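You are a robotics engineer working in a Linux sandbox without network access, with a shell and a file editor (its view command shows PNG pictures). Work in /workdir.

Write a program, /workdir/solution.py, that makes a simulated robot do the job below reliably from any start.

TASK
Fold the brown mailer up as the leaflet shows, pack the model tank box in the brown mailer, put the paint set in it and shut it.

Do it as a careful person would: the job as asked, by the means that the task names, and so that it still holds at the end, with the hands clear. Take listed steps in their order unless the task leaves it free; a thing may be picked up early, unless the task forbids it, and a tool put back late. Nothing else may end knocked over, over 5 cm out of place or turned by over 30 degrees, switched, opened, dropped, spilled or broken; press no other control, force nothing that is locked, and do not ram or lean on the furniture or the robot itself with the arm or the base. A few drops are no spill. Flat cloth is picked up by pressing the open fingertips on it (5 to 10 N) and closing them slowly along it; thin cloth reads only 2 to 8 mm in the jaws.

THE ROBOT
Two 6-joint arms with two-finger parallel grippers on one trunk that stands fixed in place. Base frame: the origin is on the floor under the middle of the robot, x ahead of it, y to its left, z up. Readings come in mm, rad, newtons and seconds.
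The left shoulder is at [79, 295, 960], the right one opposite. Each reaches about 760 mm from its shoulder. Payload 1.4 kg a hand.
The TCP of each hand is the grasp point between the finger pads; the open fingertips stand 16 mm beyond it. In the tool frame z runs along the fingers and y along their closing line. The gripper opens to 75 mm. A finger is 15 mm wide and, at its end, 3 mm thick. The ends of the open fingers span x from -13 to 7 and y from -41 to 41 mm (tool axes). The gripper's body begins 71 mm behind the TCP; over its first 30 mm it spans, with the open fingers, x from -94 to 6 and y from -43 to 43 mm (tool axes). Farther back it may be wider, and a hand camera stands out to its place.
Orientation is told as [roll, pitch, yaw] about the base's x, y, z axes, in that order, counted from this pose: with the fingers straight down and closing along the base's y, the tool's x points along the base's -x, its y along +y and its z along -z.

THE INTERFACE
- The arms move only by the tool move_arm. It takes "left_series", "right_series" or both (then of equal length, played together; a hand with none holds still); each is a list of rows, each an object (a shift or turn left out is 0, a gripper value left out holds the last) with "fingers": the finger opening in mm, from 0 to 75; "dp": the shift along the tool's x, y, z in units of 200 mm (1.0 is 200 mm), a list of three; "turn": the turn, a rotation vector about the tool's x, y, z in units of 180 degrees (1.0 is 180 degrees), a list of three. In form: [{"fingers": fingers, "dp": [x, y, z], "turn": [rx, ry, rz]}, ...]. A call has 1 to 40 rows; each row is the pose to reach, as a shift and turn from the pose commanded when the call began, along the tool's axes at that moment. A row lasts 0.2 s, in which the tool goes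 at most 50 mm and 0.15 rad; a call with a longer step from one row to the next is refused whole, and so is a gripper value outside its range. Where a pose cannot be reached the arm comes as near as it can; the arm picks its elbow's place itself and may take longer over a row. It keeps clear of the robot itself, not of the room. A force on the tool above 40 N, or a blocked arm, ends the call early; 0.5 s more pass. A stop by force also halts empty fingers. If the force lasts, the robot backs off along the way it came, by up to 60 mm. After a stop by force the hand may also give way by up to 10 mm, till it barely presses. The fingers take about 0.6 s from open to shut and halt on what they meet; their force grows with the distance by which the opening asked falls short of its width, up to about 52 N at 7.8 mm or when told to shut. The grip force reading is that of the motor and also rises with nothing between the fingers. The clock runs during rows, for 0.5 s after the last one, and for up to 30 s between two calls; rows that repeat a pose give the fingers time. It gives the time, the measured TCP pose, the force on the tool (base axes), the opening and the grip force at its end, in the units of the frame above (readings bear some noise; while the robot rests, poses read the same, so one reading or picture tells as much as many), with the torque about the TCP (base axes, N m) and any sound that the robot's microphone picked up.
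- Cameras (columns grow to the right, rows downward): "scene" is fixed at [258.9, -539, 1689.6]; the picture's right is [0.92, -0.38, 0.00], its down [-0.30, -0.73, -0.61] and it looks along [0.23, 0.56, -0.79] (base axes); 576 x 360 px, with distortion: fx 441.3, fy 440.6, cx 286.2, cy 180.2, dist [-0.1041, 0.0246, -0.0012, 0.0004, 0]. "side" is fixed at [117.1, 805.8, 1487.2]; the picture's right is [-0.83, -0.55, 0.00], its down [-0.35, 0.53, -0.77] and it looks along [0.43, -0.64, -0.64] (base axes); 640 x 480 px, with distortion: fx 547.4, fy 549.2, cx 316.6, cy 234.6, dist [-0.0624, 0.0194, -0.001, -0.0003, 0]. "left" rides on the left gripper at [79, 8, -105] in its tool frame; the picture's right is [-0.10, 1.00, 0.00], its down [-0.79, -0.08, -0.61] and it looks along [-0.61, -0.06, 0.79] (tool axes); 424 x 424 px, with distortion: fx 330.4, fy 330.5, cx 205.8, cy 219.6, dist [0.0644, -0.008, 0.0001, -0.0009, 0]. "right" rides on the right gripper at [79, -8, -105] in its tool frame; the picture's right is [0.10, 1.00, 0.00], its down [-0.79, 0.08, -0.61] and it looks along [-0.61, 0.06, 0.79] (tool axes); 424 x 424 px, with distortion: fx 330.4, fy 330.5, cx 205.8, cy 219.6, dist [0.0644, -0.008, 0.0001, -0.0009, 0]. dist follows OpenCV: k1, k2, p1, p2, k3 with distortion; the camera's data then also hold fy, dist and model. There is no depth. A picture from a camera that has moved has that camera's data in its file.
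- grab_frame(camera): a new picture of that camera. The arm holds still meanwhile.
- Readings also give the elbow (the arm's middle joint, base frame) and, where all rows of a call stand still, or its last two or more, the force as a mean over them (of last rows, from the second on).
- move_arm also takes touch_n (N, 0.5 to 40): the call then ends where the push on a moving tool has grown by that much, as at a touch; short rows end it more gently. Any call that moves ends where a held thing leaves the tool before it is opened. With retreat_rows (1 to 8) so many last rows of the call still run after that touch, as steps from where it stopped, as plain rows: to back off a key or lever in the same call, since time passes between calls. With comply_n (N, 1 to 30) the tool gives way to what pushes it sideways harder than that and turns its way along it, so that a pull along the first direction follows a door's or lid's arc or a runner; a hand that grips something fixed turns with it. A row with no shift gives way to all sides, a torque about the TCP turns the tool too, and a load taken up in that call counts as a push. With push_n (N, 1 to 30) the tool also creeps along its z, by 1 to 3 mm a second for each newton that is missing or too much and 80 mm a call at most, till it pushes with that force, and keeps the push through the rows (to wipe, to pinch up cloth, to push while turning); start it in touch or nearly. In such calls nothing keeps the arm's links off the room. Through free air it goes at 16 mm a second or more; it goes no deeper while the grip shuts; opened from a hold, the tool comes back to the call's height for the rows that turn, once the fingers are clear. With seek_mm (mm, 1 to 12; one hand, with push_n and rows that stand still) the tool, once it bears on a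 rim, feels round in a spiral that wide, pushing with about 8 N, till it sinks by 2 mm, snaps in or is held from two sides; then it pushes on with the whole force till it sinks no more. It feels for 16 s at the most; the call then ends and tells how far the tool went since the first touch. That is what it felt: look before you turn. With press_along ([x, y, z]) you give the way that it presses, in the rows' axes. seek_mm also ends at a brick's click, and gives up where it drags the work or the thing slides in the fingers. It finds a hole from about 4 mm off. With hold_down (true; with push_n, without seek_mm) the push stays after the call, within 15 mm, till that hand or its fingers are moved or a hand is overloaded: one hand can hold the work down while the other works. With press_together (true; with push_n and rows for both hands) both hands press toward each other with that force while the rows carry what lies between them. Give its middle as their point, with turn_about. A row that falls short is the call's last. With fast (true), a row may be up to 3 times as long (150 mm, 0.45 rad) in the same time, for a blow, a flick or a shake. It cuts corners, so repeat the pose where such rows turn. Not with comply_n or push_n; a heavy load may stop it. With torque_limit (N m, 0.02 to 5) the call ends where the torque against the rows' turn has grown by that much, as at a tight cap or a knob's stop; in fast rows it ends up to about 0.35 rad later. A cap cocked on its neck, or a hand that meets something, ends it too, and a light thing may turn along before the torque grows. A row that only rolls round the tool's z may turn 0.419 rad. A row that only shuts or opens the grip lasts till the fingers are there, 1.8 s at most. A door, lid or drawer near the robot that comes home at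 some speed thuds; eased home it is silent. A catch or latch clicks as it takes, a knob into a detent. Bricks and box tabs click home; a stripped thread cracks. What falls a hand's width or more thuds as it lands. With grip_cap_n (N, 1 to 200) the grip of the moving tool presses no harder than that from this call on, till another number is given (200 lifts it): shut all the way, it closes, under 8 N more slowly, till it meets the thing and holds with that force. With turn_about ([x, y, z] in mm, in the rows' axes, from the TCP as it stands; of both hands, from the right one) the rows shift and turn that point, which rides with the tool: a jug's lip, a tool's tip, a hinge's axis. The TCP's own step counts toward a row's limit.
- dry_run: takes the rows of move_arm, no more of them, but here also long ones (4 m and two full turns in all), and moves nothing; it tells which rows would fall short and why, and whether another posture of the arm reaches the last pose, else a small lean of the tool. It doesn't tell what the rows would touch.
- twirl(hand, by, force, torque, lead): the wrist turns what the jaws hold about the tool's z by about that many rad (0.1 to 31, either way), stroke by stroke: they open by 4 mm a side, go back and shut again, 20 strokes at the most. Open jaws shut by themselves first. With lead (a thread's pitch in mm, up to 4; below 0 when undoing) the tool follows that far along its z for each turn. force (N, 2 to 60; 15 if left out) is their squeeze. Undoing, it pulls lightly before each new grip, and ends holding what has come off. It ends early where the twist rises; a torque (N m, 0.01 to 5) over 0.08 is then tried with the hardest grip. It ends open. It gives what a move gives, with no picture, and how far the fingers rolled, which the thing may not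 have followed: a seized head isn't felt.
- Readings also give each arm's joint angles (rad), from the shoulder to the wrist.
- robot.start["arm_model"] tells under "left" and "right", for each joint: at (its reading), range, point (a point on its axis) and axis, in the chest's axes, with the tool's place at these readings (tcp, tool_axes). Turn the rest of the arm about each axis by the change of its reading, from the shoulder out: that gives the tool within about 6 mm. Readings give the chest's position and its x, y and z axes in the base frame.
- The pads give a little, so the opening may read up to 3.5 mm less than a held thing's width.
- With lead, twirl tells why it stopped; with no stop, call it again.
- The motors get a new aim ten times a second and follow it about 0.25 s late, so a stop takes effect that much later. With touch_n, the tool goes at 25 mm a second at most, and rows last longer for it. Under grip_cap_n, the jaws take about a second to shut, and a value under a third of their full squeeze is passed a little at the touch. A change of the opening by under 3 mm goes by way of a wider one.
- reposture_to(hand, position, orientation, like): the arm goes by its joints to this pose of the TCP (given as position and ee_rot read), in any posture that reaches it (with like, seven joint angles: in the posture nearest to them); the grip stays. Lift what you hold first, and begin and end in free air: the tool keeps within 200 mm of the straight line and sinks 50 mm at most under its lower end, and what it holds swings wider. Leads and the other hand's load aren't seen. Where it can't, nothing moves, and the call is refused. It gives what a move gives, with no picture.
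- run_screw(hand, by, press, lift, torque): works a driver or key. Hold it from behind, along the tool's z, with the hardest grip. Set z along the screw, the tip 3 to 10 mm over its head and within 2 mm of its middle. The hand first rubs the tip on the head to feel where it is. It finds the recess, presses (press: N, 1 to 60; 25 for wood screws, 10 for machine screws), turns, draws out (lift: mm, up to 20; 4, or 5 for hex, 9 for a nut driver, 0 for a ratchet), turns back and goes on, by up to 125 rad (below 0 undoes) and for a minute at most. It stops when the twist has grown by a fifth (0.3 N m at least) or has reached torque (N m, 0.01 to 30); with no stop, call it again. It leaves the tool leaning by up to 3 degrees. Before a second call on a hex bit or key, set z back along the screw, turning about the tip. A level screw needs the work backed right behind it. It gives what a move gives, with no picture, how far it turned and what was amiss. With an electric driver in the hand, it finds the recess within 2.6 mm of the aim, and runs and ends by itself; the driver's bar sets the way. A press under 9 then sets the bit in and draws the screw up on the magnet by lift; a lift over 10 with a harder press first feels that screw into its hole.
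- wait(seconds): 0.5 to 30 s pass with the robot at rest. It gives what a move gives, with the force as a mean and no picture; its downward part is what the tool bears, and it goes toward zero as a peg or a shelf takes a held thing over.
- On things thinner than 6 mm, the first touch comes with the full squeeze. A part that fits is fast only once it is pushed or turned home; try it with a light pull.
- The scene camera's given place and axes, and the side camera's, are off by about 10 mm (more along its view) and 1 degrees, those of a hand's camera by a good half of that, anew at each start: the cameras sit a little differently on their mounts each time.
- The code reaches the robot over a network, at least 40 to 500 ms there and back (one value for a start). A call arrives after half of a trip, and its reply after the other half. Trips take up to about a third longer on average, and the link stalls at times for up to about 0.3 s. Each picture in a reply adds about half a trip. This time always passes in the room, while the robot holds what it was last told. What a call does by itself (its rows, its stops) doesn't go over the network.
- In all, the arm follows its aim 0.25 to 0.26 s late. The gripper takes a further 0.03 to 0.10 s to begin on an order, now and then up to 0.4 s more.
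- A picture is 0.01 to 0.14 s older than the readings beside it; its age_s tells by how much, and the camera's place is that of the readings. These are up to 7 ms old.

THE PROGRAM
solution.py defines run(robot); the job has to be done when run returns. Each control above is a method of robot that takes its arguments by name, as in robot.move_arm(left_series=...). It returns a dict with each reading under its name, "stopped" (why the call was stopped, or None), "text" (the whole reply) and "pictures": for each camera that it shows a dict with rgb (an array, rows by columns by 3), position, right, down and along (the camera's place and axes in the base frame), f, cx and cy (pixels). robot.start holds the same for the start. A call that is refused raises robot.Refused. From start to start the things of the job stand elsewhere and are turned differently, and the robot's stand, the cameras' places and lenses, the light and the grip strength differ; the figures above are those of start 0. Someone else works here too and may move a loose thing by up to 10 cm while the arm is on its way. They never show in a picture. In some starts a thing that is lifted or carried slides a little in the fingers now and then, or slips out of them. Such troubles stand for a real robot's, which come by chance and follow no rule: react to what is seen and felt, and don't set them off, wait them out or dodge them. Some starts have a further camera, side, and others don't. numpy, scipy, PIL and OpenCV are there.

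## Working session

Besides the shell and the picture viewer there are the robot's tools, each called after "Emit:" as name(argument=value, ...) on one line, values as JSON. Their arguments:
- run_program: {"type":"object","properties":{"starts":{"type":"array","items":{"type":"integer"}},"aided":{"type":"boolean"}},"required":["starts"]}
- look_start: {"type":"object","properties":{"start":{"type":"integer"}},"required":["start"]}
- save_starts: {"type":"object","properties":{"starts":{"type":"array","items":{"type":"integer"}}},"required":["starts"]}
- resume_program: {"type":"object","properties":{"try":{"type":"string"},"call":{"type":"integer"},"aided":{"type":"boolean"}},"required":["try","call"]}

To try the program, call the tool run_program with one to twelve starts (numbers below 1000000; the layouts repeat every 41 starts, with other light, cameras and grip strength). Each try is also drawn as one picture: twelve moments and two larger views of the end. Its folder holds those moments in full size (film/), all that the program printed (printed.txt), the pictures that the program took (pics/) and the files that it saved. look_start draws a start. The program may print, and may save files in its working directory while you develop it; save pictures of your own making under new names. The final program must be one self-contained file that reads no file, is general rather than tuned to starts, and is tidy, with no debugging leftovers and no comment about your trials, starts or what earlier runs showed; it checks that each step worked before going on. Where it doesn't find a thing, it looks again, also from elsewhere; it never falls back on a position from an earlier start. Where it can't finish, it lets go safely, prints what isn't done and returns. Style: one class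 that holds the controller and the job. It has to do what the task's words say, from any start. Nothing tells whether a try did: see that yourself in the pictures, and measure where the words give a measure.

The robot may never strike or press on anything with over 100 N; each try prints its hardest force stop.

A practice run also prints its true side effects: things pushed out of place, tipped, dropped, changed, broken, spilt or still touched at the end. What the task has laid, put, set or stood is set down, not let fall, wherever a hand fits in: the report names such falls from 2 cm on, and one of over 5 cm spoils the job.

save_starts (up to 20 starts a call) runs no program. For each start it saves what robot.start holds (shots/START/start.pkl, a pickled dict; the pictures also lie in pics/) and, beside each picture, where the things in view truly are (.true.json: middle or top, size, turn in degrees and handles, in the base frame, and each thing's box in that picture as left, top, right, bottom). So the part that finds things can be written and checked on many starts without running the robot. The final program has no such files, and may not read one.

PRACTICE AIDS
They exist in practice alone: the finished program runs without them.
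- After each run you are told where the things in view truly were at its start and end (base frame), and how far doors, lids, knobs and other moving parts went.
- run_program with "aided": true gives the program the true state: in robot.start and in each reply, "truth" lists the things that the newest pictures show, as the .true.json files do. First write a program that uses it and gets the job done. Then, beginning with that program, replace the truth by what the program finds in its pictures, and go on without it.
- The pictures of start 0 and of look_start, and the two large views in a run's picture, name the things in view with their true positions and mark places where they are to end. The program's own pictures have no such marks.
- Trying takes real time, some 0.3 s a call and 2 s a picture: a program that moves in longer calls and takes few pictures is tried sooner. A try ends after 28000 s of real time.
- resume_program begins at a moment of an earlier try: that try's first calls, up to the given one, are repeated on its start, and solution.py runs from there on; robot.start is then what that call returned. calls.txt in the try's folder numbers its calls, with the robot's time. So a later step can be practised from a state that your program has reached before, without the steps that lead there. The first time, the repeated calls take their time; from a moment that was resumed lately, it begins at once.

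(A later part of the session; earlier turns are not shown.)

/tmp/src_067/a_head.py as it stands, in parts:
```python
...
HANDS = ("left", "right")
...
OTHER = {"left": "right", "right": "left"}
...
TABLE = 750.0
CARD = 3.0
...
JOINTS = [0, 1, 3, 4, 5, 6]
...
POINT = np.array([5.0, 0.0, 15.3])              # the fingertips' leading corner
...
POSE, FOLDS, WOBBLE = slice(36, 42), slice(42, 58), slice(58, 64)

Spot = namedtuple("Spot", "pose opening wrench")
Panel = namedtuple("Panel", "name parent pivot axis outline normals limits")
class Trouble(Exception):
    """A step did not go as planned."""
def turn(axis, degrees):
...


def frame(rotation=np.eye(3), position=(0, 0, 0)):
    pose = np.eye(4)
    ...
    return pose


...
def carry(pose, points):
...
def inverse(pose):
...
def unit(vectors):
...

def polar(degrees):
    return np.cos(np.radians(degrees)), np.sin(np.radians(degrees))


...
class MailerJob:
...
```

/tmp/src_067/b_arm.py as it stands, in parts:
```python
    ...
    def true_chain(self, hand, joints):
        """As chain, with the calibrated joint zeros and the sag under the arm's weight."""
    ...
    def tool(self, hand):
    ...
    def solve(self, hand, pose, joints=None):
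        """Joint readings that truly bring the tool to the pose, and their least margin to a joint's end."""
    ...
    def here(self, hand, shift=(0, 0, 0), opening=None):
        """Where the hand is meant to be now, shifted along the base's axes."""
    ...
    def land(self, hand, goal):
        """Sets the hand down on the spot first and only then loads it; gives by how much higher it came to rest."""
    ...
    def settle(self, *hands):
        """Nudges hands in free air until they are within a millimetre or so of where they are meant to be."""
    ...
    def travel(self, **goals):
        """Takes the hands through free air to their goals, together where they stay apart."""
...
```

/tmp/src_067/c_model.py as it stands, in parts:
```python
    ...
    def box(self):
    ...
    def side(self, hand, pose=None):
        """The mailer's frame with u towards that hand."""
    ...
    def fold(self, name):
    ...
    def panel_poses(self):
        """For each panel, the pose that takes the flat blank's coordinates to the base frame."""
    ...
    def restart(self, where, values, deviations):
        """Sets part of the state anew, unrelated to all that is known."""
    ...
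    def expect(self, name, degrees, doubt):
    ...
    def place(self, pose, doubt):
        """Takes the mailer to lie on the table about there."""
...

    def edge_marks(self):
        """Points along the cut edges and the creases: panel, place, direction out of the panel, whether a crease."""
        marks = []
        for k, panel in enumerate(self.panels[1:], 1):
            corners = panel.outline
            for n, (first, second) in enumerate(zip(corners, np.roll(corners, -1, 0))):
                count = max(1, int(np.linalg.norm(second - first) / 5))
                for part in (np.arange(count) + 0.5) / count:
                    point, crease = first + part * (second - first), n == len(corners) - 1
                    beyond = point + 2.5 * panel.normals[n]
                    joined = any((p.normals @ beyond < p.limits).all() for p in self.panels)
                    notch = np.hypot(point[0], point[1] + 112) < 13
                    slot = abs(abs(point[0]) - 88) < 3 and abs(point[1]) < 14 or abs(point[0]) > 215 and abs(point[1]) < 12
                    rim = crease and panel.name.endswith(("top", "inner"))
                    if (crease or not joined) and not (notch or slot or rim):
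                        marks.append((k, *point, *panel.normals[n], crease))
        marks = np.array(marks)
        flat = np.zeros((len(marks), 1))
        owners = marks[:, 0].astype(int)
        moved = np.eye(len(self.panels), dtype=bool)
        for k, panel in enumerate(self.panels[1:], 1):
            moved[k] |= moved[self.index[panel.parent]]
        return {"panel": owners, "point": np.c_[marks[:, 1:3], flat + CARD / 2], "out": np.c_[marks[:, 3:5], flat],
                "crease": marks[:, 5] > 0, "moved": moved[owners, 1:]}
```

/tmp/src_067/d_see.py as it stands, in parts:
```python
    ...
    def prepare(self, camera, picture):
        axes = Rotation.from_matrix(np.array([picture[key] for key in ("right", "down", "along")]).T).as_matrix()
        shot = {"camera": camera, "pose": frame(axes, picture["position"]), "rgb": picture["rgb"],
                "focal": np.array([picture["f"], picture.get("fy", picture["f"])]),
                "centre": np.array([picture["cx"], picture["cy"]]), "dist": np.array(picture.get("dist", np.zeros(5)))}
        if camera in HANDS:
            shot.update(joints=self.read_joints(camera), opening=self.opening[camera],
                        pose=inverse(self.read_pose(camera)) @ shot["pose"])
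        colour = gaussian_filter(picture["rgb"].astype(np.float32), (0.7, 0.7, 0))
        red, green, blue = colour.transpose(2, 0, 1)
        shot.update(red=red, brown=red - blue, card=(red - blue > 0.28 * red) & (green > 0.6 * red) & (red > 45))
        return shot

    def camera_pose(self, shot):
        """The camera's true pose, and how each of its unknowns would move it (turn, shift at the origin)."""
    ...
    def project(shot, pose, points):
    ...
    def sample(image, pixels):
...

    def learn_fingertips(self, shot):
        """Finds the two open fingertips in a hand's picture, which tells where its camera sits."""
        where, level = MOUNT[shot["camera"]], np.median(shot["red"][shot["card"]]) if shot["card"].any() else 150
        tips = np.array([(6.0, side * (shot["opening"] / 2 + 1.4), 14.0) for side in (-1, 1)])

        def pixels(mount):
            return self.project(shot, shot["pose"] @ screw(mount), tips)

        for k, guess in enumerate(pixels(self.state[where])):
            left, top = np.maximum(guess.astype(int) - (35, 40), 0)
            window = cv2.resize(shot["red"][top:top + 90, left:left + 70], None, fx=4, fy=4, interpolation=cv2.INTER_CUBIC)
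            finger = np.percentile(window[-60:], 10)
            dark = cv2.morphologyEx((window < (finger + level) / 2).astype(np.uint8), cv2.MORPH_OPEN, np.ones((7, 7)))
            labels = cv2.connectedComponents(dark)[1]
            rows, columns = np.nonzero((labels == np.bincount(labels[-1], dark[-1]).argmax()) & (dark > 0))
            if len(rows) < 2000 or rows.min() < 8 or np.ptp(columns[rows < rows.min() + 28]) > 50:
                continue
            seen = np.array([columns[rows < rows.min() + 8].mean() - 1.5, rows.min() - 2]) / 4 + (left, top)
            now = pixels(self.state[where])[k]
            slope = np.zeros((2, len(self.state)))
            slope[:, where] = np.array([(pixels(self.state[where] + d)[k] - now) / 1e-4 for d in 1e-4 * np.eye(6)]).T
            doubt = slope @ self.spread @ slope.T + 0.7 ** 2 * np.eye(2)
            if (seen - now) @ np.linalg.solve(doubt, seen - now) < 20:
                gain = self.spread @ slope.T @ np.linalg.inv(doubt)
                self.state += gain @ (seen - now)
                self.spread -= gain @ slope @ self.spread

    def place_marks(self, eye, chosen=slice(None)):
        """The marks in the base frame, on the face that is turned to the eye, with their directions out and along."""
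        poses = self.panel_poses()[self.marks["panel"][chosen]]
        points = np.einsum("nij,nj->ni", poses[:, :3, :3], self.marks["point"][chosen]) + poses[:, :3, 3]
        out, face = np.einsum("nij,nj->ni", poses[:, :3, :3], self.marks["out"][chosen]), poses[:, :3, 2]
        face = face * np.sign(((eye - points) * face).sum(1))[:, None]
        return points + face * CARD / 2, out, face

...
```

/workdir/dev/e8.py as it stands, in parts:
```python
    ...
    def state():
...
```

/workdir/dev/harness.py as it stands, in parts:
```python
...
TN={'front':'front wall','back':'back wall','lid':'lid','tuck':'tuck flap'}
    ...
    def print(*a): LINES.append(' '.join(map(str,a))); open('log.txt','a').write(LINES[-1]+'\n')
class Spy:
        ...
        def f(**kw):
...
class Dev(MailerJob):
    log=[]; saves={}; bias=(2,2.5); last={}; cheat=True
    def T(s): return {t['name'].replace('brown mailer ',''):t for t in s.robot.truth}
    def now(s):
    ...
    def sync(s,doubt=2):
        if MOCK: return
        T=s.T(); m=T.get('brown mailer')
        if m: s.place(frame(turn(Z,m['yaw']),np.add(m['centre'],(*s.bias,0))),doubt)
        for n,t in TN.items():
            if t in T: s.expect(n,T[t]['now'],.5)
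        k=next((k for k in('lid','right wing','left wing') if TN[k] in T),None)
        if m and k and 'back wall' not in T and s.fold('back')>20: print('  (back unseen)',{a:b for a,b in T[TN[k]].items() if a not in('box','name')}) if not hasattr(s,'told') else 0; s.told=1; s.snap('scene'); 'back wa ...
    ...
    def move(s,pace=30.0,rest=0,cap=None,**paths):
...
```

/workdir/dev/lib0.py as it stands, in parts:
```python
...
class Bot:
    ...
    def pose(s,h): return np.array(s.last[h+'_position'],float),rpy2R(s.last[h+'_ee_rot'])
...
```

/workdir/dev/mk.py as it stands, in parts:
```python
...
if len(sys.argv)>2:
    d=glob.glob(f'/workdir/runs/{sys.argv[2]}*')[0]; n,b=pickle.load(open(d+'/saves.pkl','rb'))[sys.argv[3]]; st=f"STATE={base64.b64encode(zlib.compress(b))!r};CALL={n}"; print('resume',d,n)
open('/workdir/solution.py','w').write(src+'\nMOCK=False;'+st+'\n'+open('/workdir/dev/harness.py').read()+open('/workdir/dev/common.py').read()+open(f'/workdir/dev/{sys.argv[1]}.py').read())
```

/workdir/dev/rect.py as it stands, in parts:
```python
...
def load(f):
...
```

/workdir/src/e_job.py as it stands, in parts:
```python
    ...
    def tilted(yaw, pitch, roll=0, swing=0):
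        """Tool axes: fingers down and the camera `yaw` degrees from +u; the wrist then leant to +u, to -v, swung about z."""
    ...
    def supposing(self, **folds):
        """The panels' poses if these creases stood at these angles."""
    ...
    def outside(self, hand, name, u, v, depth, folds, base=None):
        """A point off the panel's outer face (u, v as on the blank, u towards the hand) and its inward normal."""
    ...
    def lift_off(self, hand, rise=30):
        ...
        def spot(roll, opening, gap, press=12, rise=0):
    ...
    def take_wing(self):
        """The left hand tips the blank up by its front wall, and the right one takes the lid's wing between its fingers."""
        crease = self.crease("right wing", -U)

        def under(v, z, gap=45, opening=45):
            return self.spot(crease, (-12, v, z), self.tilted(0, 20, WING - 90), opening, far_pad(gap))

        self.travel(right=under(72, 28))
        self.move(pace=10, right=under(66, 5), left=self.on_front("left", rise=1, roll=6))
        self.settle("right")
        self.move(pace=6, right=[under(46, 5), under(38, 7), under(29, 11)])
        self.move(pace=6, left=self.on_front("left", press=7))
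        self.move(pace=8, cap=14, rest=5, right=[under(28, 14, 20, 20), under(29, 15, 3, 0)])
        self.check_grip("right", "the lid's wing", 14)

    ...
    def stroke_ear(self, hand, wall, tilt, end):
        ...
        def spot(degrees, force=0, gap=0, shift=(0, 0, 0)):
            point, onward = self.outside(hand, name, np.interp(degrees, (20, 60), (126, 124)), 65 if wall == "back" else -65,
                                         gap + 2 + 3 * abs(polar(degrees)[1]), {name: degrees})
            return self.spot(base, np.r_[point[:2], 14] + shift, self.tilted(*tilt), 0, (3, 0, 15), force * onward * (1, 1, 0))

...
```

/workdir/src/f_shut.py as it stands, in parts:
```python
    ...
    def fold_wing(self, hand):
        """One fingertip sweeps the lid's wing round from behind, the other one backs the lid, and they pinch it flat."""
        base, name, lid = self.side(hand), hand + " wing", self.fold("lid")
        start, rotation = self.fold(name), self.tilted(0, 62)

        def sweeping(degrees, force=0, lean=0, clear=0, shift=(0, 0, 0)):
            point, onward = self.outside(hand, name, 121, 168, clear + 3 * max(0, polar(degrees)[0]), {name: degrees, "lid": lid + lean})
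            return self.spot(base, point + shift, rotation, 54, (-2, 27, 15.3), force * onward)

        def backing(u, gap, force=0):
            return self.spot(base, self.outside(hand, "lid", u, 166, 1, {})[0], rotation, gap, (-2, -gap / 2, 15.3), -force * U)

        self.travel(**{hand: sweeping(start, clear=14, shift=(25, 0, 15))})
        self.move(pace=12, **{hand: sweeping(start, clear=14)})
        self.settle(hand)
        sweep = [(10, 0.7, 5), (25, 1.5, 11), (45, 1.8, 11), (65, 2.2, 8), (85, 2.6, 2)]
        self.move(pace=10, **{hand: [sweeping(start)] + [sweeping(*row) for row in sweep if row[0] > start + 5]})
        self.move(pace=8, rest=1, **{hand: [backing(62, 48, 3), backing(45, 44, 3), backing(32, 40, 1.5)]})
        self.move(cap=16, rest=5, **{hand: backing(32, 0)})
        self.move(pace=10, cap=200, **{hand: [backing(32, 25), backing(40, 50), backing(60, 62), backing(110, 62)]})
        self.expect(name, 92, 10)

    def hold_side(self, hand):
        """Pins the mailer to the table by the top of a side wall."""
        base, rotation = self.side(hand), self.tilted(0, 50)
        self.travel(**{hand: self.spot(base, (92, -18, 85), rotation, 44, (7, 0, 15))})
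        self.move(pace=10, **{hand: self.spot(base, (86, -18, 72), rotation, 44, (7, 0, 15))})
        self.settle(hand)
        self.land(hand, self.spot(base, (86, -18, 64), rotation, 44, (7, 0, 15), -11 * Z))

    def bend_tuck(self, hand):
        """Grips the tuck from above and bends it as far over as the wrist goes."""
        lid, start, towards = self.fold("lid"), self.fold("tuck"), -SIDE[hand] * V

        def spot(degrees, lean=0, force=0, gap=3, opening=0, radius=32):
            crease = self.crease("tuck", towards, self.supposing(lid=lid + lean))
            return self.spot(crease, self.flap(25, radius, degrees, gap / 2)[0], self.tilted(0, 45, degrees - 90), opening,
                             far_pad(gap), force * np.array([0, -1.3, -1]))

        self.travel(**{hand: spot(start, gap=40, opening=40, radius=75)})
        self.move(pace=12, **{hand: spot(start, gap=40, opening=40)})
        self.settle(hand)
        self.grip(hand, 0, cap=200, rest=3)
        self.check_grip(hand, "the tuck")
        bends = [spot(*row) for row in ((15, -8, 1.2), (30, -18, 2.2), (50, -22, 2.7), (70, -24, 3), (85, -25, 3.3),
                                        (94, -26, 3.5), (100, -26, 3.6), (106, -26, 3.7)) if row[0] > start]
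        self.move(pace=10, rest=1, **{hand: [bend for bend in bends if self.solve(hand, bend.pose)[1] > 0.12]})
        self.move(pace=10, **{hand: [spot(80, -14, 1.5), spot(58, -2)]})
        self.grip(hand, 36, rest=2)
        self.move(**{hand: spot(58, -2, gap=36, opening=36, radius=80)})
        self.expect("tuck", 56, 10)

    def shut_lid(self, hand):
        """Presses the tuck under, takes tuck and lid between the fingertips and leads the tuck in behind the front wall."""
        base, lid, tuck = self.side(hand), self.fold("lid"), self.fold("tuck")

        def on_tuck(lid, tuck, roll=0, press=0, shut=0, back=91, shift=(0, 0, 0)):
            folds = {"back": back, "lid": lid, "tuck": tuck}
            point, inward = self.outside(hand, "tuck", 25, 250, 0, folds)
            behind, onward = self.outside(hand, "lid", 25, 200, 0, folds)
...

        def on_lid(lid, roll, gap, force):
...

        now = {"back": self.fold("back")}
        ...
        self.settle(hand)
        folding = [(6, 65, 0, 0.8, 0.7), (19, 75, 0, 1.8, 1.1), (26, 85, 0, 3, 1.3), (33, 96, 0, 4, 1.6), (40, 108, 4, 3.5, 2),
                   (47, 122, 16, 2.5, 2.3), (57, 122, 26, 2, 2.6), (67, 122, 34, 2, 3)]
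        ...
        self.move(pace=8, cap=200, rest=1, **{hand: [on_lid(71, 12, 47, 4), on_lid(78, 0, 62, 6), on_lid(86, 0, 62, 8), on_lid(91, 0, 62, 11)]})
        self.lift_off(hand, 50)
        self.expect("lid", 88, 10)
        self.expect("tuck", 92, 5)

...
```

```bash
cd /workdir; grep -l leant runs/067*/log.txt; cat > dev/tr.py <<'E'
"tr.py RUN checkpoint a b: tips in the box frame of that checkpoint"
import pickle,glob,sys,numpy as np
sys.path.insert(0,'dev'); from mock import *
d=glob.glob(f'runs/{sys.argv[1]}*')[0]; R=pickle.load(open(d+'/read.pkl','rb')); S=pickle.load(open(d+'/saves.pkl','rb'))
D=Dev(Spy(Rb())); D.__dict__.update(pickle.loads(S[sys.argv[2]][1])); a,b=map(int,sys.argv[3:5]); B=inverse(D.box()); f=lambda x:','.join(f'{y:.0f}' for y in x)
for n,k,r in R:
    if a<=n<=b and k!='grab_frame':
        print(n,*[f"| {h[0]}({f(carry(B@D.true_chain(h,np.array(r[h+'_joint angles'])[JOINTS])[0],POINT))}) F({f(B[:3,:3]@r[h+'_contact_force'])}) g{r[h+'_opening']:.1f}/{r[h+'_grip_force']:.0f}" for h in HANDS],r.get('heard') or '')
E
python dev/tr.py 067_start47 earsr 163 196 | sed -n '4,12p;15,40p'; python dev/tr.py 067_start43 wingl 295 313; cd runs/067_start47/pics; ls *right.png | tail -9 | tr '\n' ' '
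```

```text
runs/067_start73/log.txt
166 | l(-41,-49,6) F(-4,1,8) g2.1/52 | r(70,31,10) F(11,-11,14) g0.1/38 
167 | l(-38,-52,6) F(-3,1,6) g2.1/52 | r(142,18,31) F(-1,-0,-1) g0.1/38 
168 | l(-38,-52,6) F(-2,1,7) g2.1/52 | r(164,-76,33) F(-1,0,2) g0.1/38 
169 | l(-38,-52,6) F(-2,0,6) g2.1/52 | r(134,-76,12) F(2,1,1) g0.1/38 
170 | l(-38,-52,6) F(-2,1,6) g2.1/52 | r(135,-76,11) F(0,-3,-0) g0.1/38 
171 | l(-38,-52,6) F(-2,2,6) g2.1/52 | r(133,-68,16) F(-1,-2,-1) g0.1/38 
172 | l(-37,-54,6) F(-4,1,8) g2.1/52 | r(62,-33,12) F(2,4,-0) g0.1/38 
173 | l(-37,-54,6) F(-2,1,7) g2.1/52 | r(143,-26,31) F(-1,1,-3) g0.1/38 
174 | l(-37,-54,6) F(-2,1,8) g2.1/52 | r(132,-24,109) F(1,0,-1) g75.1/0 
178 | l(-36,-55,6) F(-2,1,7) g2.1/51 | r(125,-20,109) F(0,-0,1) g74.9/0 
180 | l(-36,-55,6) F(-1,0,6) g2.1/52 | r(233,-16,28) F(-1,0,1) g0.0/38 
181 | l(-37,-48,12) F(-0,-2,1) g2.1/52 | r(228,-18,6) F(-0,-0,2) g0.0/38 
182 | l(-37,-48,12) F(-0,-2,1) g2.1/52 | r(229,-14,2) F(-0,-2,2) g0.0/38 
183 | l(-37,-48,12) F(-0,-2,2) g2.1/52 | r(231,-9,8) F(-1,0,-4) g0.0/38 
184 | l(-38,-47,12) F(-1,-2,1) g2.1/52 | r(208,-9,6) F(2,-0,-0) g0.0/38 
185 | l(-36,-48,7) F(-4,-4,9) g2.1/52 | r(208,-9,6) F(3,1,-1) g0.0/38 
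186 | l(-38,-49,6) F(-0,1,7) g2.1/52 | r(208,-9,6) F(2,0,-1) g0.0/38 
187 | l(-38,-49,5) F(-0,0,7) g2.1/52 | r(87,-9,62) F(1,-1,4) g69.8/0 
188 | l(-38,-48,6) F(1,-0,8) g2.1/52 | r(75,-2,23) F(2,-1,8) g32.8/3 
189 | l(-38,-48,6) F(-0,1,8) g2.1/52 | r(87,-1,21) F(2,-1,5) g8.4/47 
190 | l(-38,-48,6) F(-1,0,7) g2.1/52 | r(85,-2,21) F(2,-1,6) g11.8/13 
191 | l(-38,-48,6) F(-0,1,8) g2.1/52 | r(84,-2,10) F(0,-2,18) g14.5/10 
192 | l(-38,-48,6) F(-2,1,7) g2.1/52 | r(83,-1,10) F(2,-1,6) g14.6/11 
193 | l(-38,-48,6) F(-0,0,7) g2.1/52 | r(77,-1,13) F(1,-2,7) g28.3/5 
194 | l(-30,-52,9) F(-0,-1,1) g2.1/52 | r(87,-12,64) F(1,-1,2) g27.7/0 
195 | l(-30,-52,9) F(-1,0,0) g2.1/52 | r(90,-13,81) F(-0,0,-2) g27.6/0 
196 | l(-30,-52,9) F(-1,-1,1) g2.1/52 | r(127,-19,103) F(-1,-0,-1) g75.1/0 
296 | l(-156,102,121) F(-0,-0,2) g53.7/0 | r(32,-52,24) F(-1,1,1) g2.1/53 
297 | l(-130,101,108) F(0,1,1) g53.7/0 | r(32,-52,24) F(-2,1,2) g2.1/54 
298 | l(-133,103,106) F(-0,-3,1) g53.7/0 | r(32,-52,24) F(0,2,2) g2.1/54 
299 | l(-133,104,107) F(0,-1,-1) g53.7/0 | r(32,-52,24) F(-1,2,1) g2.1/54 
300 | l(-90,39,110) F(-3,-3,-0) g53.7/0 | r(32,-52,24) F(0,0,2) g2.1/54 
301 | l(-36,36,110) F(-2,-3,2) g39.9/1 | r(33,-52,24) F(0,2,2) g2.1/54 
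302 | l(-35,51,109) F(1,-4,1) g35.1/14 | r(33,-51,24) F(-2,2,1) g2.1/54 
303 | l(-117,30,107) F(1,3,-1) g62.0/0 | r(32,-51,24) F(-0,2,2) g2.1/54 
304 | l(-129,-25,107) F(-0,-0,2) g74.9/0 | r(32,-51,24) F(-1,0,1) g2.1/54 
307 | l(-136,43,127) F(-0,-2,1) g54.1/0 | r(32,-51,24) F(-1,1,1) g2.1/54 
308 | l(-110,45,113) F(-2,-2,1) g54.1/0 | r(32,-52,24) F(-0,1,1) g2.1/55 
309 | l(-111,50,113) F(1,-1,-1) g54.1/0 | r(32,-52,24) F(0,1,3) g2.1/54 
310 | l(-112,50,119) F(1,2,-1) g54.1/0 | r(32,-52,24) F(-2,1,1) g2.1/54 
311 | l(-86,38,117) F(-0,0,1) g54.1/0 | r(32,-52,24) F(-1,1,2) g2.1/54 
312 | l(-56,62,114) F(-10,-1,4) g40.3/1 | r(41,-50,24) F(5,0,4) g2.0/54 
313 | l(-55,78,113) F(-6,-1,6) g19.0/3 | r(41,-50,24) F(3,1,4) g2.3/54 
197_right.png 211_right.png 216_right.png 237_right.png 242_right.png 254_right.png 259_right.png 271_right.png 273_right.png 
```

```bash
cd /workdir; python dev/tr.py 067_start47 heldr 155 167 | cut -d'|' -f1,3; python dev/tr.py 067_start102 heldr 1 400 | sed -n '1,0p'; grep -n -E "fold_ears|earsr|heldr" runs/067_start102/log.txt; python dev/mont.py 4 380 runs/067_start47/pics/{197,211,237}_right.png $(ls runs/067_start43/pics/*left.png | tail -3 | head -1)
```

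```text
155 | r(145,85,34) F(1,-2,1) g0.0/40 
156 | r(118,89,16) F(2,0,3) g0.0/40 
157 | r(116,89,13) F(3,-0,3) g0.0/40 
158 | r(116,90,14) F(4,-0,2) g0.0/40 
159 | r(72,15,15) F(3,-2,1) g0.0/40 
160 | r(146,36,33) F(-0,0,-2) g0.0/40 
161 | r(129,-23,109) F(1,-3,0) g74.5/0 
163 | r(156,32,30) F(0,-1,2) g0.1/38 
164 | r(125,31,12) F(1,-1,2) g0.1/38 
165 | r(124,33,12) F(0,1,1) g0.1/38 
166 | r(64,36,10) F(11,-11,14) g0.1/38 
167 | r(136,22,31) F(-1,-0,-1) g0.1/38 
1 | l(-123,-15,124) F(1,2,0) g74.8/0 | r(102,-18,124) F(2,-2,1) g75.1/0 
21:== checkpoint heldr call 139
22:[147 t265] LOOK fold_ears rbe=55
24:== checkpoint earsr call 159
32:[213 t404] LOOK fold_ears lbe=56
```

View /tmp/m.png

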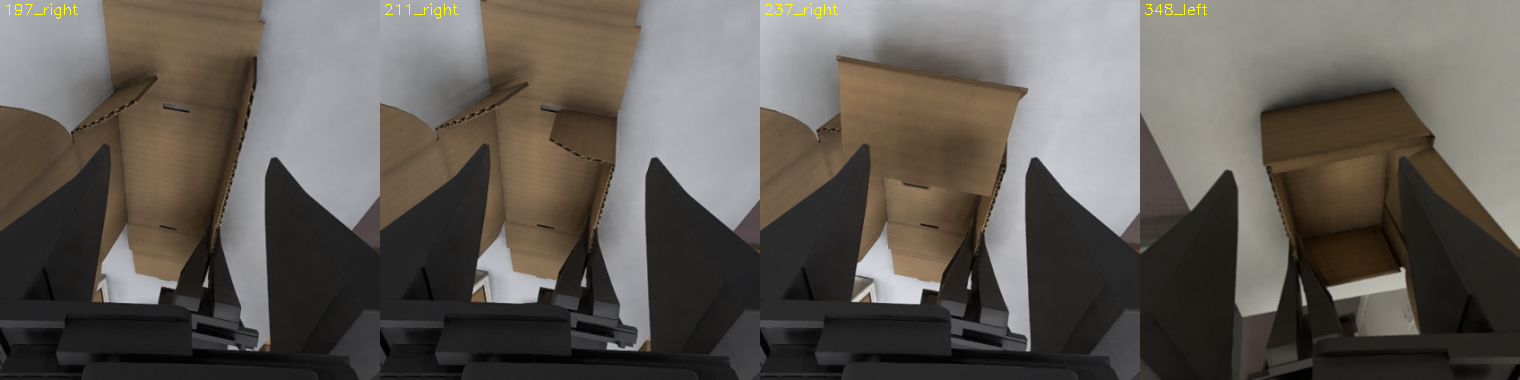

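```bash
cd /workdir; grep -B3 -A2 leant runs/067_start73/log.txt | cut -c1-120;  python dev/tr.py 067_start73 sidel 294 299
python - <<'E'
def sub(f,a,b):
    s=open(f).read(); assert s.count(a)==1,(f,a,s.count(a)); open(f,'w').write(s.replace(a,b))
def cut(f,a,b,new):
    s=open(f).read(); i=s.index(a); j=s.index(b,i) if b else len(s); open(f,'w').write(s[:i]+new+s[j:])
sub('src/e_job.py','np.r_[point[:2], 14] + shift','np.r_[point[:2], 16.5] + shift')
cut('src/f_shut.py','        def backing(u','        self.travel(**{hand: sweeping','''        def pinching(degrees, clear, force=0, opening=None):
            point = self.outside(hand, name, 122, 166, 0, {name: degrees})[0]
            gap = self.outside(hand, "lid", 0, 166, clear, {})[0][1] - point[1]
            return self.spot(base, point, rotation, gap if opening is None else opening, (-2, gap / 2, 15.3), -force * U)

''')
cut('src/f_shut.py','        self.move(pace=8, rest=1, **{hand: [backing(62','        self.expect(name, 92','''        self.move(pace=8, rest=1, **{hand: [pinching(*row) for row in ((100, 13, 2.8), (114, 7, 3), (128, 2, 2.7), (143, 1, 2.2), (157, 1, 1.5))]})
        self.move(cap=18, rest=5, **{hand: pinching(172, 1, 0, 0)})
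        self.move(pace=10, cap=200, **{hand: [pinching(150, 2), pinching(125, 8), pinching(100, 14),
                                              sweeping(85, clear=22)]})
''')
cut('src/f_shut.py','        base, rotation = self.side(hand), self.tilted(0, 50)','    def bend_tuck','''        base, rotation = self.side(hand), self.tilted(0, 54)
        self.travel(**{hand: self.spot(base, (92, -27, 85), rotation, 30, (7, 0, 15))})
        self.move(pace=10, **{hand: self.spot(base, (86, -27, 72), rotation, 30, (7, 0, 15))})
        self.settle(hand)
        self.land(hand, self.spot(base, (86, -27, 64), rotation, 30, (7, 0, 15), -11 * Z))

''')
cut('src/f_shut.py','        folding = [','        self.lift_off(hand, 50)\n        self.expect("lid"','''        folding = [(6, 65, 0, 0.8, 0.7), (19, 75, 0, 1.6, 1.2), (26, 85, 0, 2.5, 1.6), (33, 96, 0, 3, 2.1), (40, 108, 4, 2.3, 2.7),
                   (47, 120, 16, 1.5, 3.2), (57, 120, 26, 1.5, 3.6)]
        path = [on_tuck(max(row[0], min(lid, 45)), *row[1:]) for row in folding if row[1] > tuck + 4]
        self.move(pace=8, cap=12, **{hand: [on_tuck(lid, tuck, **now)] + path[:-4]})
        aside = self.here(holder, 35 * Z - 35 * base[:3, 0])
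        self.move(pace=8, **{hand: path[-4:], holder: [self.here(holder), aside]})
        for press in (2, 4.5, 7):
            self.move(pace=8, rest=2, **{hand: on_tuck(68, 120, 34, press, 3.2 + press / 2)})
            if self.tool(hand)[2, 3] - self.here(hand).pose[2, 3] < 4.5:
                break
        else:
            raise Trouble("the lid does not come down")
        self.move(pace=8, cap=200, rest=1, **{hand: [on_lid(72, 12, 47, 5), on_lid(79, 0, 62, 6), on_lid(86, 0, 62, 8),
                                                     on_lid(91, 0, 62, 11)]})
''')
sub('src/f_shut.py','base, lid, tuck = self.side(hand), self.fold("lid"), self.fold("tuck")','base, holder, lid, tuck = self.side(hand), OTHER[hand], self.fold("lid"), self.fold("tuck")')
E
sh dev/go.sh t1; python dev/mock.py | grep -E "fold_wing|shut_lid"
```

```text
[275 t490] LOOK sides lt=86 li=94
== checkpoint sidel call 275
[288 t506] LOOK wings x=384 y=-14 yaw=-84
  TXT 297 the right forearm leant on something, up to 8 N
  reposture 299
[300 t529] LOOK wings front=91 lw=16 x=371 yaw=-82
294 | l(-107,49,116) F(-5,4,-1) g54.1/0 | r(40,-42,24) F(2,-2,4) g1.9/57 
295 | l(-73,69,114) F(-10,0,2) g39.3/0 | r(50,-43,24) F(4,1,5) g1.9/57 
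296 | l(-60,66,108) F(-3,0,-0) g10.8/0 | r(48,-43,24) F(4,1,4) g1.9/57 
297 | l(-128,27,112) F(0,4,-2) g61.9/0 | r(43,-52,24) F(-0,-1,4) g1.9/57 
298 | l(-134,-22,129) F(-1,-1,9) g74.6/0 | r(43,-51,24) F(0,-2,3) g1.9/57 
299 | l(-135,-19,129) F(-3,-1,8) g74.6/1 | r(43,-51,24) F(0,-1,4) g1.9/57 
stroke_ear:937 l n4 J6:48 room19   fing lbe:0 
roll_side:974 l n3 J4:33 room10  bodytable24 fing  
roll_side:976 l n3 J4:31 room10  bodytable24 fing li:-0 
wings:1326 l n14 J5:3    fing  
shut_lid:1163 r n14 J5:46    fing tuck:-11 | BODY tuck:-2
fold_wing:1098 l n16 J6:28    fing  
fold_wing:1099 l n3 J6:28    fing  
fold_wing:1102 l n12 J6:29    fing lw:-3 
fold_wing:1103 l n10 J6:34    fing tuck:-4,lid:-4,lw:-4 | BODY lw:13,tuck:13
fold_wing:1104 l n6 J6:37    fing tuck:-9,lid:-7,lw:-7 | BODY tuck:9,lw:11
fold_wing:1105 l n9 J6:32    fing tuck:-3,lid:-1,lw:-0 
fold_wing:1098 r n16 J6:26    fing  
fold_wing:1099 r n3 J6:27    fing  
fold_wing:1102 r n12 J6:27    fing rw:-3 
fold_wing:1103 r n10 J6:31    fing tuck:-4,lid:-4,rw:-4 | BODY rw:13,tuck:13
fold_wing:1104 r n6 J6:35    fing tuck:-9,lid:-7,rw:-7 | BODY tuck:9,rw:11
fold_wing:1105 r n9 J6:29    fing tuck:-3,lid:-1,rw:-0 
shut_lid:1156 r n16 J5:16    fing  
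shut_lid:1161 r n16 J5:22    fing tuck:-6 
shut_lid:1163 r n14 J5:46    fing tuck:-11 | BODY tuck:-2
shut_lid:1163 l n14 J6:34    fing lt:-2,lo:-1,lfe:-0,li:1 
shut_lid:1165 r n4 J4:39    fing front:4 
shut_lid:1170 r n9 J4:43    fing front:1 
```

```bash
cd /workdir
python - <<'E'
def sub(f,a,b):
    s=open(f).read(); assert s.count(a)==1,(f,a,s.count(a)); open(f,'w').write(s.replace(a,b))
def cut(f,a,b,new):
    s=open(f).read(); i=s.index(a); j=s.index(b,i) if b else len(s); open(f,'w').write(s[:i]+new+s[j:])
sub('src/f_shut.py','self.outside(hand, name, 121, 168,','self.outside(hand, name, 121, 158,')
sub('src/f_shut.py','name, 122, 166, 0','name, 122, 163, 0'); sub('src/f_shut.py','"lid", 0, 166, clear','"lid", 0, 163, clear')
cut('src/c_model.py','    def edge_marks',None,'''    def edge_marks(self):
        """Points along the cut edges and the creases, each with its panel and the direction out of that."""
        marks = []
        for k, panel in enumerate(self.panels[1:], 1):
            corners = panel.outline
            for n, (first, second) in enumerate(zip(corners, np.roll(corners, -1, 0))):
                count = max(1, int(np.linalg.norm(second - first) / 5))
                for part in (np.arange(count) + 0.5) / count:
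                    point, crease = first + part * (second - first), n == len(corners) - 1
                    joined = any(p.parent == panel.name and (p.normals @ (point + 2.5 * panel.normals[n]) < p.limits).all()
                                 for p in self.panels)
                    notch = np.hypot(point[0], point[1] + 112) < 13
                    slot = abs(abs(point[0]) - 88) < 3 and abs(point[1]) < 14 or abs(point[0]) > 215 and abs(point[1]) < 12
                    if (crease or not joined) and not (notch or slot):
                        marks.append((k, self.index[panel.parent] if crease else k, *point, *panel.normals[n],
                                      panel.name.endswith(("top", "inner"))))
        marks = np.array(marks)
        flat, owners, mates = np.zeros((len(marks), 1)), marks[:, 0].astype(int), marks[:, 1].astype(int)
        moved = np.eye(len(self.panels), dtype=bool)
        for k, panel in enumerate(self.panels[1:], 1):
            moved[k] |= moved[self.index[panel.parent]]
        return {"panel": owners, "mate": mates, "point": np.c_[marks[:, 2:4], flat + CARD / 2], "out": np.c_[marks[:, 4:6], flat],
                "crease": owners != mates, "double": marks[:, 6] > 0, "moved": moved[mates, 1:]}
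''')
cut('src/d_see.py','    def place_marks',None,'''    def card_hits(self, eye, points, poses):
        """For each panel and point, how far along the line from the eye the panel is met (1 at the point), or inf."""
        parts = []
        for panel, pose in zip(self.panels, poses):
            start, ends = (eye - pose[:3, 3]) @ pose[:3, :3], (points - pose[:3, 3]) @ pose[:3, :3]
            part = (CARD / 2 - start[2]) / (ends[:, 2] - start[2] + 1e-9)
            hits = start[:2] + part[:, None] * (ends[:, :2] - start[:2])
            parts.append(np.where((part > 0) & ((hits @ panel.normals.T - panel.limits).max(1) < 0), part, np.inf))
        return np.array(parts)

    def edges_in_view(self, shot, among=True):
        """The marks that the picture should show: their numbers, kinds, places on their panels, pixels and normals."""
        camera, poses, marks = self.camera_pose(shot)[0], self.panel_poses(), self.marks
        numbers = np.nonzero(np.ones(len(marks["panel"]), bool) & among)[0]
        owners, mates, crease = (marks[key][numbers] for key in ("panel", "mate", "crease"))
        own, mate, eye = poses[owners], poses[mates], camera[:3, 3]
        points = np.einsum("nij,nj->ni", own[:, :3, :3], marks["point"][numbers]) + own[:, :3, 3]
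        out, onward = (np.einsum("nij,nj->ni", pose[:, :3, :3], marks["out"][numbers]) for pose in (own, mate))
        rays, along = unit(points - eye), np.cross(own[:, :3, 2], out)
        across = unit(np.cross(along, rays))
        across *= np.where(dot(across, out) < 0, -1, 1)[:, None]
        face, other = (pose[:, :3, 2] * -np.sign(dot(pose[:, :3, 2], rays))[:, None] for pose in (own, mate))
        flat = crease & (dot(out, onward) > 0.9)
        inner = crease & (dot(across, onward) > 0)
        rim = np.where(crease, 1, np.abs(dot(face, across)))[:, None] * across
        lying = ~crease & (points[:, 2] < TABLE + 2 * CARD) & (face[:, 2] > 0.9)
        points = points + CARD / 2 * np.select([inner[:, None], lying[:, None]], [unit(face + other), face], rim)
        hits = self.card_hits(eye, points, poses)
        hits[owners, np.arange(len(numbers))] = hits[mates, np.arange(len(numbers))] = np.inf
        distance = np.linalg.norm(points - eye, axis=1)
        beside = points + across * (1 + 4 * distance / shot["focal"][0])[:, None]
        kinds = np.where(flat, GROOVE, np.where(self.card_hits(eye, beside, poses).min(0) < np.inf, STEP, OUTLINE))
        pixels, size = self.project(shot, camera, points), np.array(shot["red"].shape[::-1])
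        tangents = self.project(shot, camera, points + along) - pixels
        normals = unit(tangents @ [[0, -1], [1, 0]])
        normals *= np.sign(dot(self.project(shot, camera, points + across) - pixels, normals))[:, None]
        seen = (hits.min(0) > 1 - 1 / distance) & (rays @ camera[:3, 2] > 0.3) & (np.abs(pixels - size / 2) < size / 2 - 8).all(1)
        seen &= ~(flat & marks["double"][numbers]) & (np.abs(dot(along, rays)) < 0.95)
        local = np.einsum("nji,nj->ni", own[:, :3, :3], points - own[:, :3, 3])
        return Edges(*(column[seen] for column in (numbers, kinds, local, pixels, normals)))

    def edge_strength(self, shot, edges, reach):
        """Steps across each edge, how much the picture looks like such an edge there, and whether it speaks against it."""
        steps, size = np.arange(-reach - 8, reach + 8.01, 0.5), np.array(shot["red"].shape[::-1])
        lines = edges.pixels[:, None] + edges.normals[:, None] * steps[:, None]
        sideways = (edges.normals @ [[0, -1], [1, 0]])[:, None]
        brown, red, tint = (np.mean([self.sample(shot[key], lines + d * sideways) for d in (-2.5, 0, 2.5)], axis=0)
                            for key in ("brown", "red", "tint"))
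        light = np.log(red + 4)
        outline = -2 * gaussian_filter1d(tint, 1.5, order=1, axis=1) / 0.12
        outline *= (np.roll(tint, 7, 1) > 0.6) & (np.roll(tint, -9, 1) < 0.4) & (np.roll(red, -12, 1) > shot["dark"])
        card = (np.roll(tint, 9, 1) > 0.5) & (np.roll(tint, -9, 1) > 0.5)
        step = 2 * np.abs(gaussian_filter1d(light, 2, order=1, axis=1)) / 0.04 * card
        groove = 150 * gaussian_filter1d(light, 4, order=2, axis=1) * card / 0.1
        strength = np.select([edges.kinds[:, None] == OUTLINE, edges.kinds[:, None] == STEP], [outline, step], groove)
        inside = (np.abs(lines - size / 2) < size / 2 - 3).all(-1)
        covered = (np.minimum(np.roll(red, 7, 1), np.roll(red, -7, 1)) < shot["dark"]) & ~card
        wrong = (np.roll(tint, 7, 1) < 0.3) & (np.roll(red, 7, 1) > shot["dark"])
        kept = np.abs(steps) <= reach
        strength *= np.roll(inside, -12, 1) & np.roll(inside, 9, 1)
        return steps[kept], strength[:, kept], np.where(wrong, 1.5, np.where(covered, 0, 0.5))[:, len(steps) // 2]

    def support(self, shot, among=True):
        """How well the picture bears out these marks."""
        edges = self.edges_in_view(shot, among)
        if not len(edges.numbers):
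            return 0.0
        steps, strength, against = self.edge_strength(shot, edges, 2.5)
        gain = (np.minimum(strength, 1.5) * (1 - (steps / 4) ** 2)).max(1) - against
        return float(gain[edges.kinds != GROOVE].sum())

    def edge_errors(self, shot, edges):
        """How far the marks lie from their edges (pixels), and how that changes with the state."""
        (pose, twists), poses = self.camera_pose(shot), self.panel_poses()
        own = poses[self.marks["panel"][edges.numbers]]
        points = np.einsum("nij,nj->ni", own[:, :3, :3], edges.points) + own[:, :3, 3]
        pixels = self.project(shot, pose, points)
        slopes = np.stack([dot(self.project(shot, pose, points + 0.01 * axis) - pixels, edges.normals) / 0.01 for axis in np.eye(3)], 1)
        axes = np.array([poses[0][:3, 0], poses[0][:3, 1], Z])
        twists = -twists
        twists[POSE] = np.block([[axes, np.cross(poses[0][:3, 3], axes)], [np.zeros((3, 3)), np.eye(3)]])
        for k, (panel, link) in enumerate(zip(self.panels[1:], poses[1:]), FOLDS.start):
            axis = link[:3, :3] @ panel.axis
            twists[k] = np.r_[axis, np.cross(carry(link, panel.pivot), axis)]
        jacobian = np.c_[np.cross(points, slopes), slopes] @ twists.T
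        jacobian[:, FOLDS] *= self.marks["moved"][edges.numbers]
        return dot(pixels - edges.pixels, edges.normals), jacobian

    def find_edges(self, shot, reach, among):
        """Looks across each mark in view for its edge; only outlines are trusted from far off."""
        edges = self.edges_in_view(shot, among)
        steps, strength, _ = self.edge_strength(shot, edges, reach)
        best = (np.minimum(strength, 2 + 0.1 * strength) * (1 - 0.4 * np.abs(steps) / reach)).argmax(1).clip(1, len(steps) - 2)
        before, peak, after = (strength[np.arange(len(best)), best + k] for k in (-1, 0, 1))
        offsets = steps[best] + 0.5 * np.clip(0.5 * (before - after) / np.minimum(before - 2 * peak + after, -1e-9), -1, 1)
        found = (peak > 0.7) & (np.abs(offsets) < reach - 0.3) & ((edges.kinds == OUTLINE) | (reach <= 6))
        edges = edges._replace(pixels=edges.pixels + edges.normals * offsets[:, None])
        return Edges(*(column[found] for column in edges))

    def draw_in(self, shot, prior, reaches, among=True):
        """Draws the state towards the edges in the picture; gives what is then known of it."""
        knowledge = np.linalg.inv(self.spread)
        for reach in reaches:
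            edges = self.find_edges(shot, reach, among)
            scale = np.maximum(np.where(edges.kinds == STEP, 1.8, 0.9), reach / 4)
            for _ in range(3):
                errors, jacobian = self.edge_errors(shot, edges)
                weights = 1 / (scale ** 2 + errors ** 2)
                curvature = knowledge + jacobian.T @ (jacobian * weights[:, None])
                self.state -= np.linalg.solve(curvature, jacobian.T @ (errors * weights) + knowledge @ (self.state - prior))
        return curvature

    def fit(self, shot, reaches, unsure=None):
        """Brings the model into line with the picture. `unsure` names folds that may lie anywhere in a range."""
        self.restart(WOBBLE, 0, [0.004] * 3 + [0.9] * 3)
        prior, unsure = self.state.copy(), {self.index[name]: span for name, span in (unsure or {}).items()}
        riding = {k: self.marks["moved"][:, k - 1] for k in unsure}
        self.draw_in(shot, prior, reaches, ~np.any([*riding.values(), ~(self.marks["panel"] > 0)], axis=0))
        for k, (low, high) in unsure.items():
            where, scores = FOLDS.start + k - 1, []
            angles = np.radians(np.arange(low, high + 0.1, 2.5 if riding[k].sum() < 100 else 1))
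            for self.state[where] in angles:
                scores.append(self.support(shot, riding[k]) - 2 * abs(self.state[where] - prior[where]))
            prior[where] = angles[np.argmax(scores)]
            self.restart(where, prior[where], 0.06)
        self.spread = np.linalg.inv(self.draw_in(shot, prior, (6, 4, 3)))
        return self.support(shot)
''')
sub('src/a_head.py','Spot = namedtuple','OUTLINE, STEP, GROOVE = range(3)                # card before something else, card before card, a flat crease\n\nEdges = namedtuple("Edges", "numbers kinds points pixels normals")\nSpot = namedtuple')
sub('src/a_head.py','def polar(','def dot(first, second):\n    return (first * second).sum(-1)\n\n\ndef polar(')
sub('src/d_see.py','''        shot.update(red=red, brown=red - blue, card=(red - blue > 0.28 * red) & (green > 0.6 * red) & (red > 45))
''','''        card = (red - blue > 0.28 * red) & (green > 0.6 * red) & (red > 30)
        share = (red - blue) / (red + 8) * (green > 0.55 * red) * (green < red)
        level = np.median(share[card]) if card.any() else 0.45
        shot.update(red=red, brown=red - blue, card=card, tint=np.clip(share / level, 0, 1), dark=0.55 * np.median(red[card]) if card.any() else 70)
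''')
E
python dev/mk.py t1; cat > dev/vis.py <<'E'
"vision test bed on logged looks"
import pickle,glob,sys,numpy as np,cv2,time
sys.path.insert(0,'/workdir/dev'); from mock import *
for k in('fit','learn_fingertips'): setattr(Dev,k,getattr(MailerJob,k))
def prep(D,l):
    s=l['shot']; p=dict(rgb=s['rgb'],right=U,down=V,along=Z,position=(0,0,0),f=1,cx=0,cy=0); sh=MailerJob.prepare(D,'scene',p); sh.update(s); return sh
def looks(pat,want=lambda l:'look' in l['where'][-3:] and l['camera'] in HANDS):
    for d in sorted(glob.glob('/workdir/runs/'+pat)):
        L,am=pickle.load(open(d+'/log.pkl','rb')); rb=Rb(); rb.start=dict(Rb.start,arm_model=am); D=Dev(Spy(rb)); known={}
        for l in L:
            T={t['name'].replace('brown mailer ',''):t for t in l['truth']}; m=T.get('brown mailer'); fresh={n:T[t]['now'] for n,t in TN.items() if t in T}
            if not want(l) or not m: continue
            D.state=l['state'].copy(); D.spread=l['spread'].copy(); prior=D.state.copy(); D.place(frame(turn(Z,m['yaw']),np.add(m['centre'],(*l['bias'],0))),2)
            for n,a in fresh.items(): D.expect(n,a,1)
            kid=[n for n in('right wing','left wing','tuck','lid') if n in fresh]
            if 'back' not in fresh and kid:
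                def err(b):
                    P=D.supposing(back=b); e=0
                    for n in kid:
                        p=D.panels[D.index[n]]; q=carry(inverse(P[D.index[n]]),np.add(T[TN[n]]['pivot'],(*l['bias'],0)))-p.pivot; e+=(np.cross(q,p.axis)**2).sum()
                    return e
                fresh['back']=min(np.arange(-2,96,.5),key=err); D.expect('back',fresh['back'],1)
            yield d.split('/')[-1],l,D,prior,fresh,m
def draw(D,sh,z=2):
    im=cv2.resize(sh['rgb'][...,::-1],None,fx=z,fy=z,interpolation=cv2.INTER_CUBIC); e=D.edges_in_view(sh); st,S,ag=D.edge_strength(sh,e,2.5)
    for p,k,s,a in zip(e.pixels,e.kinds,S.max(1),ag): cv2.circle(im,tuple(((p+.5)*z-.5).round().astype(int).tolist()),2 if s>.7 else 1,[(0,255,0),(255,255,0),(255,0,255)][k] if s>.7 else (0,0,255) if a else (99,99,99),-1)
    return im
def sheet(ims,cols,w=None):
    ims=[cv2.resize(i,(w,i.shape[0]*w//i.shape[1]),interpolation=cv2.INTER_AREA) if w else i for i in ims]; ims+=[ims[0]*0]*(-len(ims)%cols); cv2.imwrite('/tmp/m.png',np.vstack([np.hstack(ims[i:i+cols]) for i in range(0,len(ims),cols)]))
E
cat > dev/s29.py <<'E'
from vis import *
ims=[]
for k,(d,l,D,prior,fresh,m) in enumerate(looks('067_start102')):
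    sh=prep(D,l); t=time.time(); a=D.state.copy(); s0=D.support(sh); s=D.fit(sh,(8,5)); print(k,l['n'],l['where'][-4],l['camera'],round(s0),round(s),(D.state-a)[POSE][3:5],round(time.time()-t,2),end=' | ')
    if k in(1,3,4,6,7,9,17,19,21,23,24,25): ims.append(draw(D,sh))
sheet(ims[:12],4,480)
E
python dev/s29.py
```

```text
0 24 script left 129 209 [-0.1  0.4] 0.45 | 1 73 script right 59 177 [-0.  -0.1] 0.46 | 2 89 script right 91 182 [-0.3 -0.3] 0.45 | 3 110 script right 44 177 [-0.5  0.2] 0.44 | 4 124 script right -10 249 [-1.1  0.5] 0.47 | 5 139 script right 116 215 [ 0.4 -0.4] 0.43 | 6 147 sides right 112 224 [-0.1  0.3] 0.46 | 7 159 script right 122 210 [0.2 1. ] 0.46 | 8 163 script right 122 201 [0.4 1.6] 0.45 | 9 180 script right 86 178 [0.1 0.8] 0.45 | 10 192 script right 111 228 [-0.4  1.2] 0.46 | 11 206 script left 234 251 [-0.2 -0.7] 0.46 | 12 213 sides left 200 255 [ 0.1 -1. ] 0.45 | 13 226 script left 205 263 [-0.1 -1.4] 0.48 | 14 242 script left 155 217 [ 0.1 -0.7] 0.45 | 15 252 script left 146 254 [ 0.5 -0.9] 0.43 | 16 265 script left 183 218 [ 0.  -1.2] 0.43 | 17 275 script left 183 204 [ 0.2 -1.2] 0.41 | 18 293 script right 128 213 [-0.5  0.8] 0.41 | 19 301 script right 185 216 [0.4 0.1] 0.33 | 20 307 script right 115 252 [-0.1  1.2] 0.43 | 21 322 script right 167 247 [0.7 0.3] 0.41 | 22 355 script right 147 198 [-0.6 -0.4] 0.37 | 23 364 script right 122 183 [-1.5 -1.3] 0.37 | 24 369 script right 192 195 [0.3 0.9] 0.36 | 
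```

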